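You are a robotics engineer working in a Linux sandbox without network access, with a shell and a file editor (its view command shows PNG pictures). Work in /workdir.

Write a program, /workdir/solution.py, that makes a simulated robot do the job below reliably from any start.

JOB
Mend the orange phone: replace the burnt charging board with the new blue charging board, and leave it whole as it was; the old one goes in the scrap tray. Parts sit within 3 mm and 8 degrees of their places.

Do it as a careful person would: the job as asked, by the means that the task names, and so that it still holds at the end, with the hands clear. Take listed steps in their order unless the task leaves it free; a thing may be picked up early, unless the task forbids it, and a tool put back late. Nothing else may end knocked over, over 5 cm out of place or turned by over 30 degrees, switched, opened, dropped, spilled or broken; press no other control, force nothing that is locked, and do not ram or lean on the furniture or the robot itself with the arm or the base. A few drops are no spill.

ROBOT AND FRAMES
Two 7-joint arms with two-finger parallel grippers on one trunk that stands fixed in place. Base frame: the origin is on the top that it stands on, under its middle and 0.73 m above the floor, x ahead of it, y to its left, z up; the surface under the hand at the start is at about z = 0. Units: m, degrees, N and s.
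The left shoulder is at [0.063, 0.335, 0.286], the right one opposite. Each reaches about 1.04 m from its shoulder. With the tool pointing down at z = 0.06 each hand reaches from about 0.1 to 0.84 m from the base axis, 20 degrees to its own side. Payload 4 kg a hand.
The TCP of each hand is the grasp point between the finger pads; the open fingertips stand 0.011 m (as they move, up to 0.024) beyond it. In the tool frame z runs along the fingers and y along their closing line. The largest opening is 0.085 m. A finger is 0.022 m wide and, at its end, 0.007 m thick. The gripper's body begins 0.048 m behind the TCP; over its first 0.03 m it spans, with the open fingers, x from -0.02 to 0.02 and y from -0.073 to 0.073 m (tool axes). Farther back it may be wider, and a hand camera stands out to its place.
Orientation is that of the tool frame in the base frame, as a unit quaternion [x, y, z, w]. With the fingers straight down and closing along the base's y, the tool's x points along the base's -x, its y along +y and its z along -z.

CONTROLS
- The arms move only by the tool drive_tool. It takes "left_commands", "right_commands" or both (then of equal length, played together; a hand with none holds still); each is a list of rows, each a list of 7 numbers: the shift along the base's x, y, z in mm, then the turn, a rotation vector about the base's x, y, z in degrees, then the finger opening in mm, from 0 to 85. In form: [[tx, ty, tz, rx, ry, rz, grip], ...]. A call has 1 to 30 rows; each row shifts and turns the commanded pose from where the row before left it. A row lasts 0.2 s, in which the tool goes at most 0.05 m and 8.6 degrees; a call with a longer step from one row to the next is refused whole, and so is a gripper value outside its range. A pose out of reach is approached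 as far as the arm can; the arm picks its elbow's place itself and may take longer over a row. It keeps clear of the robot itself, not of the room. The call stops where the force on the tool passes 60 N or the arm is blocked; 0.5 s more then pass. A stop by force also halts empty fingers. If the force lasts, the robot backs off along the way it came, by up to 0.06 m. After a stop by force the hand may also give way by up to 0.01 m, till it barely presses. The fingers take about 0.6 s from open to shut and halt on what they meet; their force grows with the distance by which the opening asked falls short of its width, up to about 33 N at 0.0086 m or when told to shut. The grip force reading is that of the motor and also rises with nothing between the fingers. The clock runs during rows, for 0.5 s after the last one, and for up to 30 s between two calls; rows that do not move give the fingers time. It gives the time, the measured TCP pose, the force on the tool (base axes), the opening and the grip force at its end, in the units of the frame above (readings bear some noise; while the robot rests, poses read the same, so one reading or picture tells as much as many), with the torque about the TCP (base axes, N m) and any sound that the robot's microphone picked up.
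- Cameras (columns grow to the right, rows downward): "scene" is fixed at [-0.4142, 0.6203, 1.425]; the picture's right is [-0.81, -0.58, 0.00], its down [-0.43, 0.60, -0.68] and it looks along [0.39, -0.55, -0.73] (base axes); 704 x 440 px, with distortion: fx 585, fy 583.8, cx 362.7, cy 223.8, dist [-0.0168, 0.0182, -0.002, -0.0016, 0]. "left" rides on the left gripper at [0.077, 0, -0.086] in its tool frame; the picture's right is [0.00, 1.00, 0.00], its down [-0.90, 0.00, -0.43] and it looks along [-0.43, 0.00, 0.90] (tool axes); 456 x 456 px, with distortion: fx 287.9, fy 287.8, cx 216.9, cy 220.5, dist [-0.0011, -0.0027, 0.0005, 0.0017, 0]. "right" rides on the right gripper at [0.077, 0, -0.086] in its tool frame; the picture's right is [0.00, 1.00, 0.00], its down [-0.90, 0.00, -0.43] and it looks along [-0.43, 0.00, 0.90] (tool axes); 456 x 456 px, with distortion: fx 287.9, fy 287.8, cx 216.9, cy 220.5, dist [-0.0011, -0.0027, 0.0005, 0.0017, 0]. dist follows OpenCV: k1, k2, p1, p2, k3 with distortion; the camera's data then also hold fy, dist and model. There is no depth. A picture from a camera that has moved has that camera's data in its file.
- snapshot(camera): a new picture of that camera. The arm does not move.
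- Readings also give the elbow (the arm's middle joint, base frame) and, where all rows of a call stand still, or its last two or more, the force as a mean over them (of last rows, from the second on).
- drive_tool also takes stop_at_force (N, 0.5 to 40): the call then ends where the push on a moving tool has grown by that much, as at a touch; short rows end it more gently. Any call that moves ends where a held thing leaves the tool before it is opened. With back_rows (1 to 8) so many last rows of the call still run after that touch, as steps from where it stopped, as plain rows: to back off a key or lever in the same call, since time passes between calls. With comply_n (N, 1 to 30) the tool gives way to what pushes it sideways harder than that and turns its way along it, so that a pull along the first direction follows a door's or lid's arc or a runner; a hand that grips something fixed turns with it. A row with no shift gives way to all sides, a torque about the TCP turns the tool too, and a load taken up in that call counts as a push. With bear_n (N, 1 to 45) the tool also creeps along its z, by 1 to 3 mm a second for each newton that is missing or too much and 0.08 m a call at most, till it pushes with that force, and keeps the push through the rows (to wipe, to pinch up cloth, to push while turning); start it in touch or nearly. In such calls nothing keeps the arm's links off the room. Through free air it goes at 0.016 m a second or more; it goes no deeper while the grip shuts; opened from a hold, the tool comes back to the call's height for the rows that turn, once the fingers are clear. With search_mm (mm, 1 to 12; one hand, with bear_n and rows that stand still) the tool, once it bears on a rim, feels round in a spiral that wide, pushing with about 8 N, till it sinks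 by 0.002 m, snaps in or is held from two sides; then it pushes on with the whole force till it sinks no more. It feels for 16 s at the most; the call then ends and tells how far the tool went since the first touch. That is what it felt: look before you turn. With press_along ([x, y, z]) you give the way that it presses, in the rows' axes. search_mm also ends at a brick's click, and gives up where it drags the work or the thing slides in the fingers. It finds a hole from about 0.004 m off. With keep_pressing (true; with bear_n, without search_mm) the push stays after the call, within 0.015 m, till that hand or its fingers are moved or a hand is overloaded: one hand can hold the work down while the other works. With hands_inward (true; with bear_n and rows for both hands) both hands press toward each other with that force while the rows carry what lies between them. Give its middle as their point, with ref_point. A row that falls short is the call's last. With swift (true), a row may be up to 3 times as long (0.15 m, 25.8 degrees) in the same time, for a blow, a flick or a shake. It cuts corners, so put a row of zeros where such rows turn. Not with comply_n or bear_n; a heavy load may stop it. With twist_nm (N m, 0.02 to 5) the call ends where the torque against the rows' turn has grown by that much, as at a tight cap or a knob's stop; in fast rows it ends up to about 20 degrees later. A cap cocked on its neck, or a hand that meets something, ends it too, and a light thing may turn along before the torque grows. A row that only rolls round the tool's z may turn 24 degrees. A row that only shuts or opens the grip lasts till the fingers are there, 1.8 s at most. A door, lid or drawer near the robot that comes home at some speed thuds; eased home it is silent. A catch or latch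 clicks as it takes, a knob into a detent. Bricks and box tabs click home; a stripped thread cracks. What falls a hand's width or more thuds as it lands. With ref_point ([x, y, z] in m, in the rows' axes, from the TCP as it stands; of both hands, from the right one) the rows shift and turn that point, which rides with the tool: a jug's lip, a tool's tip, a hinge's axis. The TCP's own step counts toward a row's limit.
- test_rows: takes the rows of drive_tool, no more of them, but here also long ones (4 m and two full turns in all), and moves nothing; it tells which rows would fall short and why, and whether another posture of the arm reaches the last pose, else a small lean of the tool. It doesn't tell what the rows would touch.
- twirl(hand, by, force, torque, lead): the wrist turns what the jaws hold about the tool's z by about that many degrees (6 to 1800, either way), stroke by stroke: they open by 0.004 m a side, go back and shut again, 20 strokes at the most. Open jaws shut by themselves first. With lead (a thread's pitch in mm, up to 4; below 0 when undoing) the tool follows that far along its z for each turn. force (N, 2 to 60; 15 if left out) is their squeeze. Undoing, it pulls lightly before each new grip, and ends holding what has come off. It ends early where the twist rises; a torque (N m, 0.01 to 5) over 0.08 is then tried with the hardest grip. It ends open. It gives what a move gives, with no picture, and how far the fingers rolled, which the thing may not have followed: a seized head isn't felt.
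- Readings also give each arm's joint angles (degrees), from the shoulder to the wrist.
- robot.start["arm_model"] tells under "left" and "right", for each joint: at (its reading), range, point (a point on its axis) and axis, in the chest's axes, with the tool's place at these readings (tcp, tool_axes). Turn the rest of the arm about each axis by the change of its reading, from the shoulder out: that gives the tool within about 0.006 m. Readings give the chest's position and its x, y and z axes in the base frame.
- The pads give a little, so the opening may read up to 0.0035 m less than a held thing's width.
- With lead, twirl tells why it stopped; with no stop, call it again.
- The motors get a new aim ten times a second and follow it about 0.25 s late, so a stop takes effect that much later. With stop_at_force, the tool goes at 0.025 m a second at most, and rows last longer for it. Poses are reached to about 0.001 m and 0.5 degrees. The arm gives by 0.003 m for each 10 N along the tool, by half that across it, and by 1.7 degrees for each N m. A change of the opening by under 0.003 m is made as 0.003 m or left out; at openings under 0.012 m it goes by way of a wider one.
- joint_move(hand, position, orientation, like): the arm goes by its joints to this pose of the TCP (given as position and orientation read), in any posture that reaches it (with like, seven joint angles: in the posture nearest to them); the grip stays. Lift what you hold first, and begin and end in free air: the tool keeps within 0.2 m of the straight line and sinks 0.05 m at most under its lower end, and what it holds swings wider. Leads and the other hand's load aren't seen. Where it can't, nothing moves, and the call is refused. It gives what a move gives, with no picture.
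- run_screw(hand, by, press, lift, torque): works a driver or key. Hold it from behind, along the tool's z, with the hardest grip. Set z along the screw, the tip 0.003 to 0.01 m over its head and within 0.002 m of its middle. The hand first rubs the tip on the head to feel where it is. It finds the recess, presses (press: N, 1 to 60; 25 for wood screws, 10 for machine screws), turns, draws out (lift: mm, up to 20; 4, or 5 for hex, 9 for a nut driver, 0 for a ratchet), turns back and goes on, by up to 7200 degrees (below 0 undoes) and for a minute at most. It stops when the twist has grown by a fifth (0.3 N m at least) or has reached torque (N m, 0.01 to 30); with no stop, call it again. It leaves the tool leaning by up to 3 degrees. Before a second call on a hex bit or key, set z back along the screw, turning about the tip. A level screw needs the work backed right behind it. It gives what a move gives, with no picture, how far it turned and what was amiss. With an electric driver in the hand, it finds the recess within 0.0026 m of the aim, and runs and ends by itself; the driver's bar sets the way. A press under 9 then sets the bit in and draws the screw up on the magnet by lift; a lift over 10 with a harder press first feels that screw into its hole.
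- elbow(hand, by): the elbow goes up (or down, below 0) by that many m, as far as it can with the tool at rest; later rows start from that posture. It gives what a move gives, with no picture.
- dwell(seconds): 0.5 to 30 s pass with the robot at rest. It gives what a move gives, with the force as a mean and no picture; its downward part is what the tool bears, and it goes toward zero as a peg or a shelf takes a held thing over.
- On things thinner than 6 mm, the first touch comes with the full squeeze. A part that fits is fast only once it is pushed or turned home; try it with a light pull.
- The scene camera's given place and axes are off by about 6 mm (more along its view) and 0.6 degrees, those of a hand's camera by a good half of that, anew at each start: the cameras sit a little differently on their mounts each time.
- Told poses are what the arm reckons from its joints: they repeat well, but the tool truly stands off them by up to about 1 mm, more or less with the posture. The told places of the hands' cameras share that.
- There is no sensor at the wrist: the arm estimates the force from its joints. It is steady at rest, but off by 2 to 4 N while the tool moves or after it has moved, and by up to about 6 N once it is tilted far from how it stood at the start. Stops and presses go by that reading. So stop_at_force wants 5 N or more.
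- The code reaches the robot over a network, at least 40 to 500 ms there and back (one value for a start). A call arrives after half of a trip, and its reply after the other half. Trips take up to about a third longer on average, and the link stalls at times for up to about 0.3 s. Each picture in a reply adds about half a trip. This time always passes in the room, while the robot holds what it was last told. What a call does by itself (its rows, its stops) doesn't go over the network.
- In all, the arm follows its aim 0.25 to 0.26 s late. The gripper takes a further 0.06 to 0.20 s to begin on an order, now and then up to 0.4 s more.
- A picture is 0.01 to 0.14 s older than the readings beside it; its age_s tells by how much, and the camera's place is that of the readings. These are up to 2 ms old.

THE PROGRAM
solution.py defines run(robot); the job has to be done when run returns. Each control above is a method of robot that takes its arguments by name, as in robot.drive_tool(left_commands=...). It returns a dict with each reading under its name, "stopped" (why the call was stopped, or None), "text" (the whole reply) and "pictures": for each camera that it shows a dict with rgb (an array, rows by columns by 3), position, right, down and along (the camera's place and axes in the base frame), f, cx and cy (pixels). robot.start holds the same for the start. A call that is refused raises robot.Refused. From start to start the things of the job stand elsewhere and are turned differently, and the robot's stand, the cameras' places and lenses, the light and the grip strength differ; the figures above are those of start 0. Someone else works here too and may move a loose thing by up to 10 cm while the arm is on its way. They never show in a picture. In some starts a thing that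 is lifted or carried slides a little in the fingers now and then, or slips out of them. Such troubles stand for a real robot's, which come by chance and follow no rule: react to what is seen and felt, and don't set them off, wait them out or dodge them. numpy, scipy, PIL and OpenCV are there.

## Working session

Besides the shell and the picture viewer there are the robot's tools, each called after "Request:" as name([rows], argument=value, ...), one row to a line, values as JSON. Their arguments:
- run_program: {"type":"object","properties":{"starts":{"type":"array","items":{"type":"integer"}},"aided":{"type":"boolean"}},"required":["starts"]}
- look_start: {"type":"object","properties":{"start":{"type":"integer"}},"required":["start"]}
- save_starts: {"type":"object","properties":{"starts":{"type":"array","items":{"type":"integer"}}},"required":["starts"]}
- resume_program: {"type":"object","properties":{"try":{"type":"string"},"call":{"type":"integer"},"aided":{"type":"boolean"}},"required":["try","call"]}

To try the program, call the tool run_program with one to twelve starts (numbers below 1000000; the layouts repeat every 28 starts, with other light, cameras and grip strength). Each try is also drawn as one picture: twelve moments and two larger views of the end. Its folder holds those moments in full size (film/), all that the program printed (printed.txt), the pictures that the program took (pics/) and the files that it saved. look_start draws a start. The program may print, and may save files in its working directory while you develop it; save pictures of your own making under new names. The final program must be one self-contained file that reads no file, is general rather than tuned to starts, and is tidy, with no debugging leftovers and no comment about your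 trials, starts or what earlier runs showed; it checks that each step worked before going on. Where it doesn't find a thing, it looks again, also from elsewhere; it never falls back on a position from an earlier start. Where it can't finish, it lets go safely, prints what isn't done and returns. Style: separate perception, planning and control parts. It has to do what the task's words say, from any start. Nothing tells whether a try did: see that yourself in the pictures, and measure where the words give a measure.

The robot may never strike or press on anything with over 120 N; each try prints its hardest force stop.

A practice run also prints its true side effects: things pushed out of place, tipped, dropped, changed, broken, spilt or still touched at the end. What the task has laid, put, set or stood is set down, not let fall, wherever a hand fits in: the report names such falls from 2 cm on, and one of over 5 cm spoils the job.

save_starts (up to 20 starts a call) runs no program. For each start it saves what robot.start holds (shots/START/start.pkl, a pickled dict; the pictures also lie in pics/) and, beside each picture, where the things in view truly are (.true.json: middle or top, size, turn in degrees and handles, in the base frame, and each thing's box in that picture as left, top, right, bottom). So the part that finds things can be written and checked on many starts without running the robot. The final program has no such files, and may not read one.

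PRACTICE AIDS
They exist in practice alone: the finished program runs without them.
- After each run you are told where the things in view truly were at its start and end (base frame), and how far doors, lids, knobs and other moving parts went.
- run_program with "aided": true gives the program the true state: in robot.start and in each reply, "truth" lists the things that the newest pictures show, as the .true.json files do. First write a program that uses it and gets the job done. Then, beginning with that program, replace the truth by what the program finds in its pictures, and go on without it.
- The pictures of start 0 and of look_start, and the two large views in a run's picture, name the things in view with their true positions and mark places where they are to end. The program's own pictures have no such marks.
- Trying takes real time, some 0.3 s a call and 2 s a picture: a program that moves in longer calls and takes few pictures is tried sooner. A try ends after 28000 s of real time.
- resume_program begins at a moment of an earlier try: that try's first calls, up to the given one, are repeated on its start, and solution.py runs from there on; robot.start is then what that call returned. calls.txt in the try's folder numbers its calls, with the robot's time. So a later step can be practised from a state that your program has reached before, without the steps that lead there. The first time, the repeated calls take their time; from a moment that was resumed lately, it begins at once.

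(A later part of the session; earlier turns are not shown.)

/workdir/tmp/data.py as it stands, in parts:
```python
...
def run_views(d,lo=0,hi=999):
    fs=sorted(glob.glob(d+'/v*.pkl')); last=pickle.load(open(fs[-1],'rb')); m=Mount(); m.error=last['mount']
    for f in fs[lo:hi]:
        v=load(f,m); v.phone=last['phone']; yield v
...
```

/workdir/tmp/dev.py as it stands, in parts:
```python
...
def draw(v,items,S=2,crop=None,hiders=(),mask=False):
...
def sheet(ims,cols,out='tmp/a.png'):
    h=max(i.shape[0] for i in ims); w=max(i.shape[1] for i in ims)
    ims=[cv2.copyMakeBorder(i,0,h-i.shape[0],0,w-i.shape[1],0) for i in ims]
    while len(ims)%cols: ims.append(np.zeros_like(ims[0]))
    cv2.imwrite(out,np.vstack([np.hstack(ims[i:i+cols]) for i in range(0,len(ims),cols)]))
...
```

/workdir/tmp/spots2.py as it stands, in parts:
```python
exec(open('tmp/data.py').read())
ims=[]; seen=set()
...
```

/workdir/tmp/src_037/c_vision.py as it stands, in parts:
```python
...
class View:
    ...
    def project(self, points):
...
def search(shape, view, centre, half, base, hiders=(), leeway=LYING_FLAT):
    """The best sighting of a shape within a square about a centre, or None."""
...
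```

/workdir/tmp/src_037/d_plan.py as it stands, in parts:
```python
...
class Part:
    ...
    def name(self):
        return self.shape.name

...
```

Request:
run_program(starts=[124,125,126,127,128,129,130,131], aided=true)

```text
start 124: the program ran to its end; ended at 1368 s after 240 calls; force stops 0; side effects: none; picture: runs/038_start124/film.png
truly, at the start (base frame, m): new blue charging board middle [0.207, -0.168, 0.018], turned -109.0 degrees; orange back cover middle [0.195, -0.275, 0.034], turned -90.0 degrees; scrap top [0.32, -0.196, 0.004], turned -63.0 degrees; leaflet middle [0.538, -0.155, 0.133], turned -89.0 degrees; green round cell middle [0.242, -0.496, 0.037], turned -90.0 degrees; green round cell middle [0.242, -0.54, 0.037], turned -90.0 degrees; green round cell middle [0.242, -0.584, 0.037], turned -90.0 degrees; green round cell middle [0.198, -0.496, 0.037], turned -90.0 degrees; leaflet middle [0.464, -0.73, 0.133], turned -90.0 degrees; green round cell middle [0.198, -0.54, 0.037], turned -90.0 degrees; wooden cell block middle [0.22, -0.54, 0.008], turned -90.0 degrees; brass nozzle middle [0.42, 0.13, 0.019], turned -90.0 degrees; scrap tray middle [0.32, -0.196, 0.009], turned -63.0 degrees; knurled ring nut middle [0.33, 0.145, 0.014], turned -90.0 degrees; perforated heat guard middle [0.42, 0.215, 0.016], turned -90.0 degrees; steel barrel middle [0.24, 0.085, 0.037], turned -90.0 degrees
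truly, at the end (base frame, m): new blue charging board middle [0.207, -0.168, 0.018], turned -109.0 degrees; thick battery pack middle [0.135, -0.178, 0.005], turned -90.0 degrees; speaker module middle [0.282, -0.098, 0.006], turned -90.0 degrees; orange back cover middle [0.174, -0.092, 0.008], turned -90.0 degrees; burnt charging board middle [0.211, -0.211, 0.012], turned 33.0 degrees; scrap top [0.32, -0.196, 0.004], turned -63.0 degrees; white rest block middle [0.207, -0.168, 0.007], turned -109.0 degrees; scrap tray middle [0.32, -0.196, 0.009], turned -63.0 degrees; steel barrel middle [0.24, 0.085, 0.037], turned -90.0 degrees; green round cell middle [0.242, -0.584, 0.037], turned -90.0 degrees; green round cell middle [0.242, -0.54, 0.037], turned -90.0 degrees; green round cell middle [0.198, -0.584, 0.037], turned -90.0 degrees; green round cell middle [0.198, -0.54, 0.037], turned -90.0 degrees; green round cell middle [0.242, -0.496, 0.037], turned -90.0 degrees; leaflet middle [0.464, -0.73, 0.133], turned -90.0 degrees; green round cell middle [0.198, -0.496, 0.037], turned -90.0 degrees
Trying again: the burnt charging board slipped out of the fingers.
Trying again: the burnt charging board slipped out of the fingers.
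Trying again: the burnt charging board is nowhere to be seen.
Trying again: the burnt charging board is nowhere to be seen.
Trying again: the burnt charging board is nowhere to be seen.
Trying again: the burnt charging board is nowhere to be seen.
Trying again: the burnt charging board is nowhere to be seen.
Trying again: the burnt charging board is nowhere to be seen.
Trying again: the burnt charging board is nowhere to be seen.
Trying again: the burnt charging board is nowhere to be seen.
Trying again: the burnt charging board is nowhere to be seen.
Stopped: the burnt charging board is nowhere to be seen. Not done: put the burnt charging board in the tray; put in the new charging board; put in the speaker module; put in the battery; put in the back cover; check the tray.

start 125: the program ran to its end; ended at 1472 s after 234 calls; force stops 0; side effects: none; picture: runs/038_start125/film.png
truly, at the start (base frame, m): new blue charging board middle [0.202, -0.174, 0.018], turned -91.0 degrees; orange back cover middle [0.195, -0.275, 0.034], turned -90.0 degrees; scrap top [0.265, -0.065, 0.004], turned -90.0 degrees; leaflet middle [0.488, -0.14, 0.133], turned -74.0 degrees; leaflet middle [0.464, -0.73, 0.133], turned -90.0 degrees; brass nozzle middle [0.42, 0.13, 0.019], turned -90.0 degrees; green round cell middle [0.242, -0.54, 0.037], turned -90.0 degrees; green round cell middle [0.242, -0.496, 0.037], turned -90.0 degrees; green round cell middle [0.242, -0.584, 0.037], turned -90.0 degrees; perforated heat guard middle [0.42, 0.215, 0.016], turned -90.0 degrees; knurled ring nut middle [0.33, 0.145, 0.014], turned -90.0 degrees; wooden cell block middle [0.22, -0.54, 0.008], turned -90.0 degrees; leaflet middle [0.584, 0.34, 0.133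], turned -90.0 degrees; scrap tray middle [0.265, -0.065, 0.009], turned -90.0 degrees; orange insulating ring middle [0.33, 0.225, 0.004], turned -90.0 degrees
truly, at the end (base frame, m): new blue charging board middle [0.202, -0.174, 0.018], turned -90.0 degrees; thick battery pack middle [0.267, -0.18, 0.005], turned -90.0 degrees; speaker module middle [0.131, -0.184, 0.006], turned 0.0 degrees; orange back cover middle [0.147, -0.102, 0.008], turned -90.0 degrees; burnt charging board middle [0.226, -0.168, 0.004], turned -93.0 degrees; scrap top [0.265, -0.065, 0.004], turned -90.0 degrees; white rest block middle [0.202, -0.174, 0.007], turned -91.0 degrees; scrap tray middle [0.265, -0.065, 0.009], turned -90.0 degrees; steel barrel middle [0.24, 0.085, 0.037], turned -90.0 degrees; green round cell middle [0.242, -0.584, 0.037], turned -90.0 degrees; green round cell middle [0.242, -0.54, 0.037], turned -90.0 degrees; green round cell middle [0.198, -0.584, 0.037], turned -90.0 degrees; green round cell middle [0.198, -0.54, 0.037], turned -90.0 degrees; green round cell middle [0.242, -0.496, 0.037], turned -90.0 degrees; leaflet middle [0.488, -0.14, 0.133], turned -74.0 degrees; leaflet middle [0.464, -0.73, 0.133], turned -90.0 degrees
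Trying again: the burnt charging board slipped out of the fingers.
Trying again: the burnt charging board slipped out of the fingers.
Trying again: the burnt charging board is nowhere to be seen.
Trying again: the burnt charging board is nowhere to be seen.
Trying again: the burnt charging board is nowhere to be seen.
Trying again: the burnt charging board is nowhere to be seen.
Trying again: the burnt charging board is nowhere to be seen.
Trying again: the burnt charging board is nowhere to be seen.
Trying again: the burnt charging board is nowhere to be seen.
Trying again: the burnt charging board is nowhere to be seen.
Trying again: the burnt charging board is nowhere to be seen.
Stopped: the burnt charging board is nowhere to be seen. Not done: put the burnt charging board in the tray; put in the new charging board; put in the speaker module; put in the battery; put in the back cover; check the tray.

start 126: the program ran to its end; ended at 1397 s after 235 calls; force stops 0; side effects: none; picture: runs/038_start126/film.png
truly, at the start (base frame, m): new blue charging board middle [0.279, -0.171, 0.018], turned -103.0 degrees; orange back cover middle [0.195, -0.275, 0.034], turned -90.0 degrees; scrap top [0.265, -0.065, 0.004], turned -90.0 degrees; leaflet middle [0.475, -0.164, 0.133], turned -86.0 degrees; scrap tray middle [0.265, -0.065, 0.009], turned -90.0 degrees; steel barrel middle [0.24, 0.085, 0.037], turned -90.0 degrees; green round cell middle [0.242, -0.496, 0.037], turned -90.0 degrees; brass nozzle middle [0.42, 0.13, 0.019], turned -90.0 degrees; green round cell middle [0.242, -0.54, 0.037], turned -90.0 degrees; knurled ring nut middle [0.33, 0.145, 0.014], turned -90.0 degrees; green round cell middle [0.242, -0.584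, 0.037], turned -90.0 degrees; white rest block middle [0.279, -0.171, 0.007], turned -103.0 degrees; green round cell middle [0.198, -0.496, 0.037], turned -90.0 degrees; green round cell middle [0.198, -0.54, 0.037], turned -90.0 degrees; green round cell middle [0.198, -0.584, 0.037], turned -90.0 degrees; mica sleeve middle [0.24, 0.155, 0.025], turned -90.0 degrees
truly, at the end (base frame, m): new blue charging board middle [0.279, -0.171, 0.018], turned -103.0 degrees; thick battery pack middle [0.179, -0.09, 0.005], turned -90.0 degrees; speaker module middle [0.106, -0.089, 0.006], turned -90.0 degrees; orange back cover middle [0.178, -0.171, 0.008], turned -90.0 degrees; burnt charging board middle [0.199, -0.178, 0.02], turned -91.0 degrees; scrap top [0.265, -0.065, 0.004], turned -90.0 degrees; white rest block middle [0.279, -0.171, 0.007], turned -103.0 degrees; scrap tray middle [0.265, -0.065, 0.009], turned -90.0 degrees; steel barrel middle [0.24, 0.085, 0.037], turned -90.0 degrees; green round cell middle [0.242, -0.584, 0.037], turned -90.0 degrees; green round cell middle [0.242, -0.54, 0.037], turned -90.0 degrees; leaflet middle [0.475, -0.164, 0.133], turned -86.0 degrees; green round cell middle [0.198, -0.584, 0.037], turned -90.0 degrees; green round cell middle [0.198, -0.54, 0.037], turned -90.0 degrees; green round cell middle [0.242, -0.496, 0.037], turned -90.0 degrees; leaflet middle [0.464, -0.73, 0.133], turned -90.0 degrees
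Trying again: the burnt charging board slipped out of the fingers.
Trying again: the burnt charging board is nowhere to be seen.
Trying again: the burnt charging board is nowhere to be seen.
Trying again: the burnt charging board is nowhere to be seen.
Trying again: the burnt charging board is nowhere to be seen.
Trying again: the burnt charging board is nowhere to be seen.
Trying again: the burnt charging board is nowhere to be seen.
Trying again: the burnt charging board is nowhere to be seen.
Trying again: the burnt charging board is nowhere to be seen.
Trying again: the burnt charging board is nowhere to be seen.
Trying again: the burnt charging board is nowhere to be seen.
Stopped: the burnt charging board is nowhere to be seen. Not done: put the burnt charging board in the tray; put in the new charging board; put in the speaker module; put in the battery; put in the back cover; check the tray.

start 127: the program ran to its end; ended at 1558 s after 277 calls; force stops 0; side effects: none; picture: runs/038_start127/film.png
truly, at the start (base frame, m): new blue charging board middle [0.242, -0.174, 0.018], turned -95.0 degrees; orange back cover middle [0.195, -0.275, 0.034], turned -90.0 degrees; scrap top [0.113, -0.168, 0.004], turned 4.0 degrees; leaflet middle [0.428, -0.127, 0.133], turned -84.0 degrees; leaflet middle [0.464, -0.73, 0.133], turned -90.0 degrees; green round cell middle [0.242, -0.54, 0.037], turned -90.0 degrees; green round cell middle [0.242, -0.496, 0.037], turned -90.0 degrees; green round cell middle [0.198, -0.496, 0.037], turned -90.0 degrees; wooden cell block middle [0.22, -0.54, 0.008], turned -90.0 degrees; steel barrel middle [0.24, 0.085, 0.037], turned -90.0 degrees; white rest block middle [0.242, -0.174, 0.007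], turned -95.0 degrees; brass nozzle middle [0.42, 0.13, 0.019], turned -90.0 degrees; knurled ring nut middle [0.33, 0.145, 0.014], turned -90.0 degrees; mica sleeve middle [0.24, 0.155, 0.025], turned -90.0 degrees; scrap tray middle [0.113, -0.168, 0.009], turned 4.0 degrees; perforated heat guard middle [0.42, 0.215, 0.016], turned -90.0 degrees
truly, at the end (base frame, m): new blue charging board middle [0.242, -0.174, 0.018], turned -95.0 degrees; thick battery pack middle [0.129, -0.081, 0.005], turned -90.0 degrees; speaker module middle [0.299, -0.185, 0.006], turned -90.0 degrees; orange back cover middle [0.231, -0.092, 0.008], turned -90.0 degrees; burnt charging board middle [0.087, -0.247, 0.005], turned 162.0 degrees; scrap top [0.113, -0.168, 0.004], turned 4.0 degrees; scrap tray middle [0.113, -0.168, 0.009], turned 4.0 degrees; white rest block middle [0.242, -0.174, 0.007], turned -95.0 degrees; yellow cell spacer middle [0.065, -0.48, 0.011], turned -90.0 degrees; green round cell middle [0.198, -0.496, 0.037], turned -90.0 degrees; leaflet middle [0.428, -0.127, 0.133], turned -84.0 degrees; green round cell middle [0.242, -0.496, 0.037], turned -90.0 degrees; steel barrel middle [0.24, 0.085, 0.037], turned -90.0 degrees; green round cell middle [0.242, -0.584, 0.037], turned -90.0 degrees; green round cell middle [0.198, -0.54, 0.037], turned -90.0 degrees; green round cell middle [0.242, -0.54, 0.037], turned -90.0 degrees
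Trying again: the burnt charging board slipped out of the fingers.
Trying again: the burnt charging board is nowhere to be seen.
Trying again: the burnt charging board is nowhere to be seen.
Trying again: the burnt charging board is nowhere to be seen.
Trying again: the burnt charging board is nowhere to be seen.
Trying again: the burnt charging board is nowhere to be seen.
Trying again: the burnt charging board is nowhere to be seen.
Trying again: the burnt charging board is nowhere to be seen.
Trying again: the burnt charging board is nowhere to be seen.
Trying again: the burnt charging board is nowhere to be seen.
Trying again: the burnt charging board is nowhere to be seen.
Stopped: the burnt charging board is nowhere to be seen. Not done: put the burnt charging board in the tray; put in the new charging board; put in the speaker module; put in the battery; put in the back cover; check the tray.

start 128: the program ran to its end; ended at 888 s after 365 calls; force stops 0; side effects: none; picture: runs/038_start128/film.png
truly, at the start (base frame, m): new blue charging board middle [0.276, -0.17, 0.018], turned -67.0 degrees; orange back cover middle [0.195, -0.275, 0.034], turned -90.0 degrees; scrap top [0.265, -0.065, 0.004], turned -90.0 degrees; leaflet middle [0.432, -0.128, 0.133], turned -88.0 degrees; leaflet middle [0.464, -0.73, 0.133], turned -90.0 degrees; green round cell middle [0.242, -0.584, 0.037], turned -90.0 degrees; green round cell middle [0.242, -0.54, 0.037], turned -90.0 degrees; green round cell middle [0.242, -0.496, 0.037], turned -90.0 degrees; scrap tray middle [0.265, -0.065, 0.009], turned -90.0 degrees; white rest block middle [0.276, -0.17, 0.007], turned -67.0 degrees; wooden cell block middle [0.22, -0.54, 0.008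], turned -90.0 degrees; steel barrel middle [0.24, 0.085, 0.037], turned -90.0 degrees; knurled ring nut middle [0.33, 0.145, 0.014], turned -90.0 degrees; perforated heat guard middle [0.42, 0.215, 0.016], turned -90.0 degrees; mica sleeve middle [0.24, 0.155, 0.025], turned -90.0 degrees; orange insulating ring middle [0.33, 0.225, 0.004], turned -90.0 degrees
truly, at the end (base frame, m): orange back cover middle [0.195, -0.275, 0.034], turned -90.0 degrees; burnt charging board middle [0.266, -0.064, 0.008], turned -92.0 degrees; scrap top [0.265, -0.065, 0.004], turned -90.0 degrees; white rest block middle [0.276, -0.17, 0.007], turned -67.0 degrees; scrap tray middle [0.265, -0.065, 0.009], turned -90.0 degrees; leaflet middle [0.44, -0.129, 0.133], turned -87.0 degrees; steel barrel middle [0.24, 0.085, 0.037], turned -90.0 degrees; green round cell middle [0.242, -0.584, 0.037], turned -90.0 degrees; green round cell middle [0.242, -0.54, 0.037], turned -90.0 degrees; green round cell middle [0.198, -0.584, 0.037], turned -90.0 degrees; green round cell middle [0.198, -0.54, 0.037], turned -90.0 degrees; green round cell middle [0.242, -0.496, 0.037], turned -90.0 degrees; mica sleeve middle [0.24, 0.155, 0.025], turned -90.0 degrees; leaflet middle [0.464, -0.73, 0.133], turned -90.0 degrees; green round cell middle [0.198, -0.496, 0.037], turned -90.0 degrees; wooden cell block middle [0.22, -0.54, 0.008], turned -90.0 degrees
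Trying again: the burnt charging board slipped out of the fingers.
Trying again: the new charging board slipped out of the fingers.
Trying again: the new charging board slipped out of the fingers.
Trying again: the new charging board is nowhere to be seen.
Trying again: the new charging board is nowhere to be seen.
Trying again: the new charging board is nowhere to be seen.
Trying again: the new charging board is nowhere to be seen.
Trying again: the new charging board was no longer where it had been seen.
The phone is mended.

start 129: the program ran to its end; ended at 1249 s after 247 calls; force stops 0; side effects: none; picture: runs/038_start129/film.png
truly, at the start (base frame, m): new blue charging board middle [0.194, -0.165, 0.018], turned -83.0 degrees; orange back cover middle [0.195, -0.275, 0.034], turned -90.0 degrees; scrap top [0.265, -0.065, 0.004], turned -90.0 degrees; leaflet middle [0.464, -0.73, 0.133], turned -90.0 degrees; leaflet middle [0.492, -0.179, 0.133], turned -89.0 degrees; steel barrel middle [0.24, 0.085, 0.037], turned -90.0 degrees; brass nozzle middle [0.42, 0.13, 0.019], turned -90.0 degrees; scrap tray middle [0.265, -0.065, 0.009], turned -90.0 degrees; knurled ring nut middle [0.33, 0.145, 0.014], turned -90.0 degrees; green round cell middle [0.242, -0.584, 0.037], turned -90.0 degrees; green round cell middle [0.242, -0.54, 0.037], turned -90.0 degrees; green round cell middle [0.242, -0.496, 0.037], turned -90.0 degrees; mica sleeve middle [0.24, 0.155, 0.025], turned -90.0 degrees; green round cell middle [0.198, -0.584, 0.037], turned -90.0 degrees; green round cell middle [0.198, -0.54, 0.037], turned -90.0 degrees; perforated heat guard middle [0.42, 0.215, 0.016], turned -90.0 degrees
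truly, at the end (base frame, m): new blue charging board middle [0.194, -0.166, 0.018], turned -82.0 degrees; thick battery pack middle [0.129, -0.178, 0.005], turned -90.0 degrees; speaker module middle [0.256, -0.175, 0.006], turned -90.0 degrees; orange back cover middle [0.144, -0.093, 0.008], turned -89.0 degrees; burnt charging board middle [0.17, -0.207, 0.005], turned -7.0 degrees; scrap top [0.265, -0.065, 0.004], turned -90.0 degrees; white rest block middle [0.194, -0.165, 0.007], turned -83.0 degrees; scrap tray middle [0.265, -0.065, 0.009], turned -90.0 degrees; steel barrel middle [0.24, 0.085, 0.037], turned -90.0 degrees; green round cell middle [0.242, -0.584, 0.037], turned -90.0 degrees; green round cell middle [0.242, -0.54, 0.037], turned -90.0 degrees; green round cell middle [0.198, -0.584, 0.037], turned -90.0 degrees; green round cell middle [0.198, -0.54, 0.037], turned -90.0 degrees; green round cell middle [0.242, -0.496, 0.037], turned -90.0 degrees; leaflet middle [0.464, -0.73, 0.133], turned -90.0 degrees; green round cell middle [0.198, -0.496, 0.037], turned -90.0 degrees
Trying again: the burnt charging board slipped out of the fingers.
Trying again: the burnt charging board slipped out of the fingers.
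Trying again: the burnt charging board is nowhere to be seen.
Trying again: the burnt charging board is nowhere to be seen.
Trying again: the burnt charging board is nowhere to be seen.
Trying again: the burnt charging board is nowhere to be seen.
Trying again: the burnt charging board is nowhere to be seen.
Trying again: the burnt charging board is nowhere to be seen.
Trying again: the burnt charging board is nowhere to be seen.
Trying again: the burnt charging board is nowhere to be seen.
Trying again: the burnt charging board is nowhere to be seen.
Stopped: the burnt charging board is nowhere to be seen. Not done: put the burnt charging board in the tray; put in the new charging board; put in the speaker module; put in the battery; put in the back cover; check the tray.

start 130: the program ran to its end; ended at 1562 s after 235 calls; force stops 0; side effects: none; picture: runs/038_start130/film.png
truly, at the start (base frame, m): new blue charging board middle [0.242, -0.17, 0.018], turned -102.0 degrees; orange back cover middle [0.195, -0.275, 0.034], turned -90.0 degrees; scrap top [0.265, -0.065, 0.004], turned -90.0 degrees; leaflet middle [0.536, -0.155, 0.133], turned -96.0 degrees; green round cell middle [0.242, -0.496, 0.037], turned -90.0 degrees; scrap tray middle [0.265, -0.065, 0.009], turned -90.0 degrees; green round cell middle [0.242, -0.54, 0.037], turned -90.0 degrees; green round cell middle [0.242, -0.584, 0.037], turned -90.0 degrees; steel barrel middle [0.24, 0.085, 0.037], turned -90.0 degrees; green round cell middle [0.198, -0.496, 0.037], turned -90.0 degrees; leaflet middle [0.464, -0.73, 0.133], turned -90.0 degrees; white rest block middle [0.242, -0.17, 0.007], turned -102.0 degrees; brass nozzle middle [0.42, 0.13, 0.019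], turned -90.0 degrees; wooden cell block middle [0.22, -0.54, 0.008], turned -90.0 degrees; knurled ring nut middle [0.33, 0.145, 0.014], turned -90.0 degrees; mica sleeve middle [0.24, 0.155, 0.025], turned -90.0 degrees
truly, at the end (base frame, m): new blue charging board middle [0.242, -0.17, 0.018], turned -102.0 degrees; thick battery pack middle [0.311, -0.191, 0.005], turned -90.0 degrees; speaker module middle [0.184, -0.088, 0.006], turned -90.0 degrees; orange back cover middle [0.141, -0.17, 0.008], turned -90.0 degrees; burnt charging board middle [0.177, -0.216, 0.018], turned -85.0 degrees; scrap top [0.265, -0.065, 0.004], turned -90.0 degrees; white rest block middle [0.242, -0.17, 0.007], turned -102.0 degrees; scrap tray middle [0.265, -0.065, 0.009], turned -90.0 degrees; steel barrel middle [0.24, 0.085, 0.037], turned -90.0 degrees; green round cell middle [0.242, -0.584, 0.037], turned -90.0 degrees; green round cell middle [0.242, -0.54, 0.037], turned -90.0 degrees; green round cell middle [0.198, -0.584, 0.037], turned -90.0 degrees; green round cell middle [0.198, -0.54, 0.037], turned -90.0 degrees; green round cell middle [0.242, -0.496, 0.037], turned -90.0 degrees; green round cell middle [0.198, -0.496, 0.037], turned -90.0 degrees; leaflet middle [0.464, -0.73, 0.133], turned -90.0 degrees
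Trying again: the burnt charging board slipped out of the fingers.
Trying again: the burnt charging board is nowhere to be seen.
Trying again: the burnt charging board is nowhere to be seen.
Trying again: the burnt charging board is nowhere to be seen.
Trying again: the burnt charging board is nowhere to be seen.
Trying again: the burnt charging board is nowhere to be seen.
Trying again: the burnt charging board is nowhere to be seen.
Trying again: the burnt charging board is nowhere to be seen.
Trying again: the burnt charging board is nowhere to be seen.
Trying again: the burnt charging board is nowhere to be seen.
Trying again: the burnt charging board is nowhere to be seen.
Stopped: the burnt charging board is nowhere to be seen. Not done: put the burnt charging board in the tray; put in the new charging board; put in the speaker module; put in the battery; put in the back cover; check the tray.

start 131: the program ran to its end; ended at 1281 s after 240 calls; force stops 0; side effects: none; picture: runs/038_start131/film.png
truly, at the start (base frame, m): new blue charging board middle [0.19, -0.16, 0.018], turned -91.0 degrees; orange back cover middle [0.195, -0.275, 0.034], turned -90.0 degrees; scrap top [0.265, -0.065, 0.004], turned -90.0 degrees; leaflet middle [0.465, -0.171, 0.133], turned -94.0 degrees; green round cell middle [0.242, -0.496, 0.037], turned -90.0 degrees; green round cell middle [0.242, -0.54, 0.037], turned -90.0 degrees; green round cell middle [0.242, -0.584, 0.037], turned -90.0 degrees; green round cell middle [0.198, -0.496, 0.037], turned -90.0 degrees; green round cell middle [0.198, -0.54, 0.037], turned -90.0 degrees; leaflet middle [0.464, -0.73, 0.133], turned -90.0 degrees; green round cell middle [0.198, -0.584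, 0.037], turned -90.0 degrees; wooden cell block middle [0.22, -0.54, 0.008], turned -90.0 degrees; scrap tray middle [0.265, -0.065, 0.009], turned -90.0 degrees; brass nozzle middle [0.42, 0.13, 0.019], turned -90.0 degrees; steel barrel middle [0.24, 0.085, 0.037], turned -90.0 degrees; knurled ring nut middle [0.33, 0.145, 0.014], turned -90.0 degrees
truly, at the end (base frame, m): new blue charging board middle [0.19, -0.16, 0.018], turned -91.0 degrees; thick battery pack middle [0.126, -0.175, 0.005], turned -90.0 degrees; speaker module middle [0.138, -0.1, 0.006], turned -90.0 degrees; orange back cover middle [0.285, -0.174, 0.008], turned -90.0 degrees; burnt charging board middle [0.257, -0.051, 0.008], turned -86.0 degrees; scrap top [0.265, -0.065, 0.004], turned -90.0 degrees; white rest block middle [0.19, -0.16, 0.007], turned -91.0 degrees; scrap tray middle [0.265, -0.065, 0.009], turned -90.0 degrees; steel barrel middle [0.24, 0.085, 0.037], turned -90.0 degrees; leaflet middle [0.465, -0.171, 0.133], turned -94.0 degrees; green round cell middle [0.242, -0.584, 0.037], turned -90.0 degrees; green round cell middle [0.242, -0.54, 0.037], turned -90.0 degrees; green round cell middle [0.198, -0.584, 0.037], turned -90.0 degrees; green round cell middle [0.198, -0.54, 0.037], turned -90.0 degrees; green round cell middle [0.242, -0.496, 0.037], turned -90.0 degrees; leaflet middle [0.464, -0.73, 0.133], turned -90.0 degrees
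Trying again: the burnt charging board slipped out of the fingers.
Trying again: the burnt charging board slipped out of the fingers.
Trying again: the burnt charging board is nowhere to be seen.
Trying again: the burnt charging board is nowhere to be seen.
Trying again: the burnt charging board is nowhere to be seen.
Trying again: the burnt charging board is nowhere to be seen.
Trying again: the burnt charging board is nowhere to be seen.
Trying again: the burnt charging board is nowhere to be seen.
Trying again: the burnt charging board is nowhere to be seen.
Trying again: the burnt charging board is nowhere to be seen.
Trying again: the burnt charging board is nowhere to be seen.
Stopped: the burnt charging board is nowhere to be seen. Not done: put the burnt charging board in the tray; put in the new charging board; put in the speaker module; put in the battery; put in the back cover; check the tray.
```

```bash
cd /workdir && cat > tmp/look38.py <<'E'
exec(open('tmp/data.py').read())
ims=[]
for d in sorted(glob.glob(sys.argv[1])):
    vs=list(run_views(d,24,70)); key=sys.argv[2]
    # closest view after each drop
    last=None
    for v in vs:
        t=next((t for t in v.truth or [] if key in t['name'] and 'centre' in t),None)
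        if t is None or v.d['held'] or 'inspect' not in v.d['tag']: continue
        c=np.array(t['centre'])*1000
        if last is not None and np.linalg.norm(c-last)<3: continue
        last=c; u=v.project(c)
        print(d[-3:],v.name[-7:-4],{k:t[k] for k in t if k not in('box','name','size')})
        im=draw(v,[],S=3,crop=(u[0],u[1],55)); cv2.putText(im,d[-3:]+' '+v.name[-7:-4],(5,20),0,0.6,(255,255,255),2); ims.append(im)
sheet(ims,4)
E
python tmp/look38.py 'runs/038_*' burnt; tail -12 tmp/dev.py
```

```text
124 028 {'centre': [0.211, -0.211, 0.012], 'yaw': 33.0, 'tilt': 109, 'foot_top_z': [-0.002, 0.026]}
125 028 {'centre': [0.226, -0.168, 0.004], 'yaw': -93.0, 'tilt': 180, 'foot_top_z': [0.0, 0.009]}
126 027 {'centre': [0.199, -0.178, 0.02], 'yaw': -91.0, 'tilt': 0, 'foot_top_z': [0.016, 0.025]}
127 027 {'centre': [0.087, -0.247, 0.005], 'yaw': 162.0, 'tilt': 170, 'foot_top_z': [-0.003, 0.013]}
128 027 {'centre': [0.275, -0.07, 0.008], 'yaw': -101.0, 'tilt': 0, 'foot_top_z': [0.004, 0.013]}
128 030 {'centre': [0.266, -0.064, 0.008], 'yaw': -92.0, 'tilt': 0, 'foot_top_z': [0.004, 0.013]}
129 028 {'centre': [0.17, -0.207, 0.005], 'yaw': -7.0, 'tilt': 169, 'foot_top_z': [-0.003, 0.013]}
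130 027 {'centre': [0.177, -0.216, 0.018], 'yaw': -85.0, 'tilt': 9, 'foot_top_z': [0.01, 0.025]}
131 028 {'centre': [0.257, -0.051, 0.008], 'yaw': -86.0, 'tilt': 180, 'foot_top_z': [0.004, 0.013]}
def sheet(ims,cols,out='tmp/a.png'):
    h=max(i.shape[0] for i in ims); w=max(i.shape[1] for i in ims)
    ims=[cv2.copyMakeBorder(i,0,h-i.shape[0],0,w-i.shape[1],0) for i in ims]
    while len(ims)%cols: ims.append(np.zeros_like(ims[0]))
    cv2.imwrite(out,np.vstack([np.hstack(ims[i:i+cols]) for i in range(0,len(ims),cols)]))
def mh(m): return np.r_[m.error[:3,3],Rotation.from_matrix(m.error[:3,:3]).as_rotvec(degrees=True)]

def cal(vs,shape=None,z=0):
    shape=shape or CLOSED_PHONE
    ps=[search(shape,v,(195,-275),30,0,leeway=LYING_ANYHOW).pose for v in vs]
    return calibrate(shape,flat_pose(195,-275,z,0),vs,ps)
def wrap(a): return (a+180)%360-180
```

View /workdir/tmp/a.png

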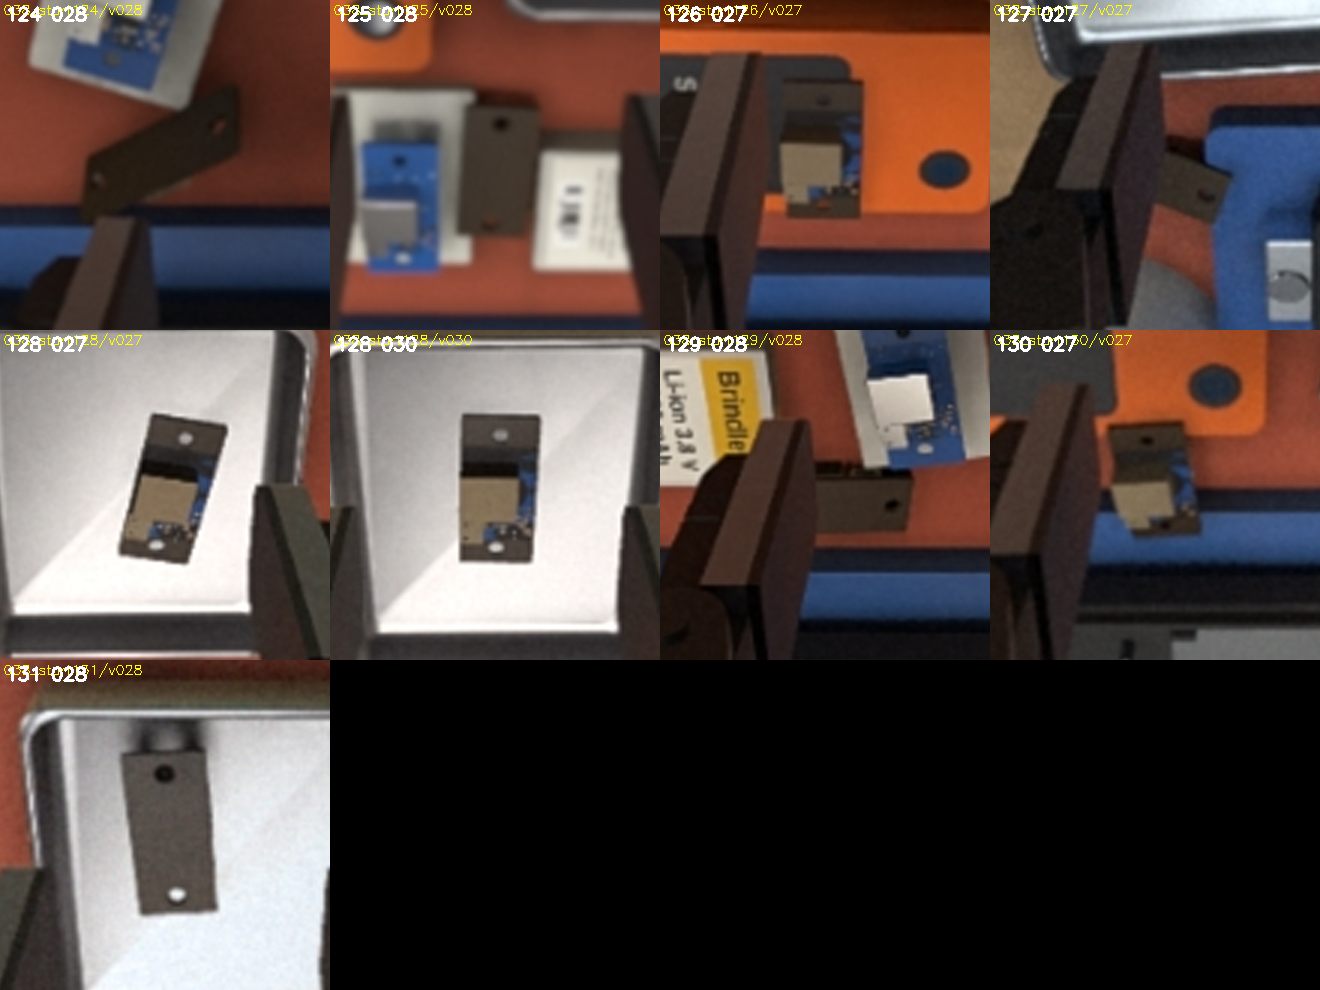

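```bash
cd /workdir && python - <<'E'
import glob,re,collections
C=collections.Counter(); picks=collections.Counter(); n=0; ev=[]
for f in sorted(glob.glob('runs/0[1-3]*/log.txt')):
    L=open(f).read().split('\n')
    if not any(l.startswith('STEP put_in') for l in L): continue
    n+=1
    for i,l in enumerate(L):
        m=re.search(r">> pick \('([^']*)', True",l)
        if m: picks[m.group(1)]+=1
        if 'slipped out' in l and 'FAIL' in l and not any('FORCED' in x for x in L[max(0,i-6):i]):
            part=re.search(r'the (.*) slipped',l).group(1); C[part]+=1
            ctx=[x for x in L[max(0,i-4):i] if 'left the tool' in x or 'o0.0' in x]
            ev.append((f[5:-8],part,re.sub(r'\s+',' ',ctx[0])[:95] if ctx else ''))
print(n,C,picks)
for e in ev: print(*e)
E
```

```text
94 Counter({'battery': 13, 'speaker module': 4, 'new charging board': 1}) Counter({'speaker module': 246, 'battery': 137, 'back cover': 130, 'burnt charging board': 68, 'new charging board': 68})
023_start45 battery  177 t331 put_in/insert/carry/move p[ 187.2 -247.2 68.5] h-0.2 F[-0.2 0.5 -1.2] o0.0 stopped in
023_start51 battery  274 t486 put_in/pick/lift/move p[ 120.5 -178.9 57.5] h0.5 F[-1. 0.8 1.3] o0.0 stopped in row 1
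026_start43 battery  172 t353 put_in/insert/carry/move p[ 181.3 -183.7 71.3] h-0.3 F[ 0.8 1.6 -0.4] o0.0 stopped in
026_start51 speaker module  140 t262 put_in/insert/carry/move p[ 135.7 -157.8 71.9] h-0.1 F[-1. 1.2 1.5] o0.0 stopped in r
026_start63 battery  171 t327 put_in/fetch/pick/lift/move p[ 135.2 -178.4 71.4] h0.2 F[-1. -1.5 0.8] o11.6 stopped 
026_start64 battery  171 t323 put_in/fetch/pick/lift/move p[110.3 -82.6 71.2] h0.0 F[-1.2 -0.6 0.3] o29.5 stopped i
030_start72 battery  60 t122 take_out/set_down/lower/move p[ 178.7 -179.3 35.5] h0.3 F[0. 1.4 1.3] o21.2 stopped in
031_start76 battery  59 t122 take_out/set_down/carry/move p[ 231.7 -181.2 72.8] h-0.2 F[ 0.1 -0.8 0.2] o0.0 stopped
031_start78 speaker module  311 t748 put_in/fetch/pick/lift/carry/move p[196.4 -77.7 66.2] h16.7 F[-0.4 -0.2 -1.1] o18.4 s
031_start78 speaker module  437 t966 put_aside/set_down/carry/move p[115.1 -60.9 78.3] h22.5 F[ 1.5 -1.4 1.9] o0.0 stopped
033_start76 battery  306 t763 put_in/insert/carry/move p[ 246.2 -203. 72.4] h0.1 F[ 1.3 -0.5 -0.5] o1.6 stopped in 
034_start89 battery  79 t150 take_out/set_down/carry/move p[ 291.5 -209.6 73. ] h34.9 F[ 2.3 1.5 -0.7] o0.0 stopped
034_start89 battery  447 t915 put_in/insert/descend/move p[ 210.1 -275.4 68.5] h0.2 F[ 0.2 0. -0.7] o0.0 stopped in
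036_start104 battery  59 t108 take_out/set_down/carry/move p[ 206.3 -172.3 72.5] h-0.1 F[-0.7 0.3 0.5] o0.0 stopped 
036_start104 speaker module  106 t188 take_out/set_down/lower/move p[284.6 -52.6 50. ] h89.5 F[-1.3 0.9 2.3] o14.4 stopped 
036_start110 battery  60 t114 take_out/set_down/lower/move p[ 311.9 -190.7 47.5] h-0.9 F[-0.1 -0.7 0.6] o0.0 stopped
037_start120 new charging board  122 t254 put_in/insert/carry/move p[ 211.1 -189.6 76.4] h99.6 F[-1. -0.1 0.7] o0.0 stopped in 
037_start120 battery  230 t447 put_in/fetch/pick/lift/carry/move p[ 311.6 -189. 63.6] h0.1 F[-0.3 0.9 1.3] o10.1 sto
```

```bash
cd /workdir && ls && wc -l src/*.py && cat build.sh && cat src/z_hook.py
```

```text
__pycache__
build.sh
exp1.py
exp2.py
exp3.py
exp4.py
exp5.py
exp6.py
exp7.py
exp8.py
lib0.py
lib1.py
pics
runs
shots
solution.py
src
start0
tmp
  127 src/a_geometry.py
  174 src/b_shapes.py
  385 src/c_vision.py
  209 src/d_plan.py
  124 src/e_control.py
  473 src/f_job.py
  106 src/z_hook.py
 1598 total
cd /workdir; if [ "$1" = final ]; then cat src/[a-f]_*.py > solution.py; else cat src/[a-f]_*.py src/z_hook.py > solution.py; fi; python -m py_compile solution.py && python -m pyflakes solution.py 2>/dev/null; wc -l solution.py


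# ---- development hook (not part of the final program) ----
import pickle as _pk, sys as _sys
np.set_printoptions(precision=2, suppress=True, linewidth=200)
_S = {"n": 0, "calls": 0, "repair": None}
_log = open("log.txt", "w", buffering=1)
def _L(*a): print(*(str(x).replace("array", "").replace("; the commanded pose now lies on the row's line, as far along as the tool got", "") for x in a), file=_log)
def _pp(T): return None if T is None else np.r_[T[:3, 3], Rotation.from_matrix(T[:3, :3]).as_euler('ZYX', degrees=True)]
def _stack():
    f, out = _sys._getframe(2), []
    while f:
        if f.f_code.co_name not in ('run', 'persist', '_w', '<module>', '_drive') and f.f_code.co_filename == _stack.__code__.co_filename: out.append(f.f_code.co_name)
        f = f.f_back
    return '/'.join(out[::-1])
def _look(self):
    r = self.robot.snapshot(camera=self.side); picture = r["pictures"][self.side]; _S["calls"] += 1
    R = _S["repair"]; _S["n"] += 1
    _pk.dump(dict(pic=picture, told=self.pose @ self.camera, tool=self.pose, opening=self.opening, truth=r.get("truth"), tag=_stack(), mount=self.mount.error,
                  phone=R.phone, places=dict(R.places), held=R.held and R.held.name, hold=R.hold, first_hold=R.first_hold, step=_S.get("step")), open(f"v{_S['n']:03d}.pkl", "wb"))
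    _L(f"  VIEW {_S['n']} call {_S['calls']} {_stack()}")
    return View(picture, self.pose @ self.camera, self.mount, [Solid(self.pose, finger_boxes(self.opening))])
Arm.look = _look
_read0 = Arm._read
def _read(self, reply):
    _read0(self, reply)
    extra = [l for l in reply["text"].split("\n") if not l.startswith(("left_", "right_", "chest", "clock", "left joints", "right joints", "stopped"))]
    if hasattr(self, "aim"):
        _S["calls"] += 1
        _L(f"    {_S['calls']} t{reply['clock']:.0f} {_stack()} p{self.pose[:3,3].round(1)} h{heading_of(self.pose):.1f} F{self.force} o{self.opening:.1f}", (reply["stopped"] or "").replace("(left hand): the force on the tool changed by as much as was asked", "F"), extra or "")
Arm._read = _read
def _wrap(name, show):
    f = getattr(Repair, name)
    def _w(self, *a, **k):
        _S["repair"] = self
        if name == "persist": _S["step"] = (a[0].__name__, a[1] and a[1][0].name); _L("STEP", *_S["step"])
        try: out = f(self, *a, **k)
        except Failure as e:
            if not getattr(e, "told", 0): e.told = 1; _L("  !! FAIL", name, e)
            raise
        if show: _L("  >>", name, show(self, a, out))
        return out
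    _w.__name__ = name
    setattr(Repair, name, _w)
_wrap("persist", None)
for _n in ("take_out", "scrap", "put_in", "put_aside"): _wrap(_n, None)
_wrap("measure_phone", lambda s, a, o: (_pp(s.phone), _pp(s.arm.mount.error)))
_wrap("inspect", lambda s, a, o: (a[0].name, _pp(o), "seat", None if o is None else _pp(inverse(a[0].seat_in(s.phone)) @ o)))
_wrap("search_view", lambda s, a, o: (a[0].name, _pp(o)))
_wrap("free_spot", lambda s, a, o: (a[0].name, _pp(o)))
_wrap("measure_hold", lambda s, a, o: (s.held.name, _pp(s.grip.pose @ s.hold)))
_wrap("release", None)
_wrap("draw_clear", lambda s, a, o: ("## DRAG", a[0].name, _pp(a[1]), _pp(s.places[a[0].name])[:2]))
_wrap("press_home", lambda s, a, o: o)
_can0 = Arm.can_reach
def _can(self, poses):
    r = _can0(self, poses); _S["calls"] += 1
    if not r: _L("     cannot reach", _pp(poses[-1]))
    return r
Arm.can_reach = _can
_merit0 = believable
def believable(s):
    _L("     merit", None if s is None else f"{s.score:.2f} {s.seen:.2f}", _stack().split('/')[-1]); return _merit0(s)

_wrap("pick", lambda s, a, o: (a[0].name, o, a[1].tips, a[1].heading))
# stress test: let go of things on purpose
DROP_CHANCE = 0.85
import random as _rnd
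_drive0 = Arm._drive
def _drive(self, steps, guard=None):
    R = _S["repair"]; tag = _stack()
    if "rng" not in _S: _S["rng"] = _rnd.Random(int(abs(self.robot.start["pictures"]["scene"]["rgb"].astype(int).sum())) + DROP_SEED)
    if R and R.held and self.width == 0 and tag.endswith("carry/move") and ("lift" not in tag or _S["rng"].random() < 0.35) and "turn_over" not in tag and 2 < len(steps) <= 28 and R.held.name.split()[0] in DROP_PARTS and _S.setdefault("drops", {}).get(_S["step"], 0) < DROP_MAX and _S["rng"].random() < DROP_CHANCE:
        k = _S["rng"].randrange(0, len(steps) - 2); _S["drops"][_S["step"]] = _S["drops"].get(_S["step"], 0) + 1
        steps = steps[:k + 3]
        reply = self.robot.drive_tool(left_commands=[[*map(float, s), 0.0 if i < k else R.grip.width + 3.5] for i, s in enumerate(steps)] + [[0] * 6 + [R.grip.width + 3.5]] * 2)
        self._read(reply)
        for s in steps: self.aim = advanced(self.aim, s)
        if reply["stopped"]: self.aim = self.pose
        _L("  ## FORCED DROP", R.held.name, _pp(self.pose @ R.hold))
        _drive0(self, [np.zeros(6)] * 5)
        return False
    return _drive0(self, steps, guard)
Arm._drive = _drive
DROP_SEED, DROP_MAX, DROP_PARTS = 0, 2, ("new", "burnt")

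FLIP, DRAG = False, False
def _flip(self, part):
    G1, G2 = Grip((-2, 0, 7.9), 42, 10, lean=40), Grip((20, 0, 22.5), 42, 10, lean=-66)
    self.fetch(part, self.locate(part)); self.set_down(self.spot_for_held(self.grip, G1), 3)
    pose = self.locate(part)
    if not self.pick(part, G1, pose): _L("  ## NO FLIP"); return
    spot = self.free_spot(part, {G2})
    if spot is None: _L("  ## NO FLIP"); return
    self.set_down(spot @ G2.pose @ self.hold, 5); self.places[part.name] = spot @ make_pose(turn=(0, 0, 180))
    _L("  ## FLIPPED")
_steps0 = Repair.steps
def _steps(self):
    s = _steps0(self)
    if FLIP: s.insert(5, ("flip", _flip.__get__(self), (SPEAKER_PART,)))
    if DRAG: s[5:] = [("drag", _drag.__get__(self), (p,)) for p in (SPEAKER_PART, BATTERY_PART, COVER_PART, SPEAKER_PART)]
    return s
def _drag(self, part):
    pose = self.locate(part); self.draw_clear(part, pose); want = self.places[part.name]
    now = self.locate(part); _L("  ## DRAG", part.name, _pp(want) - _pp(pose), _pp(now) - _pp(pose))
Repair.steps = _steps
```

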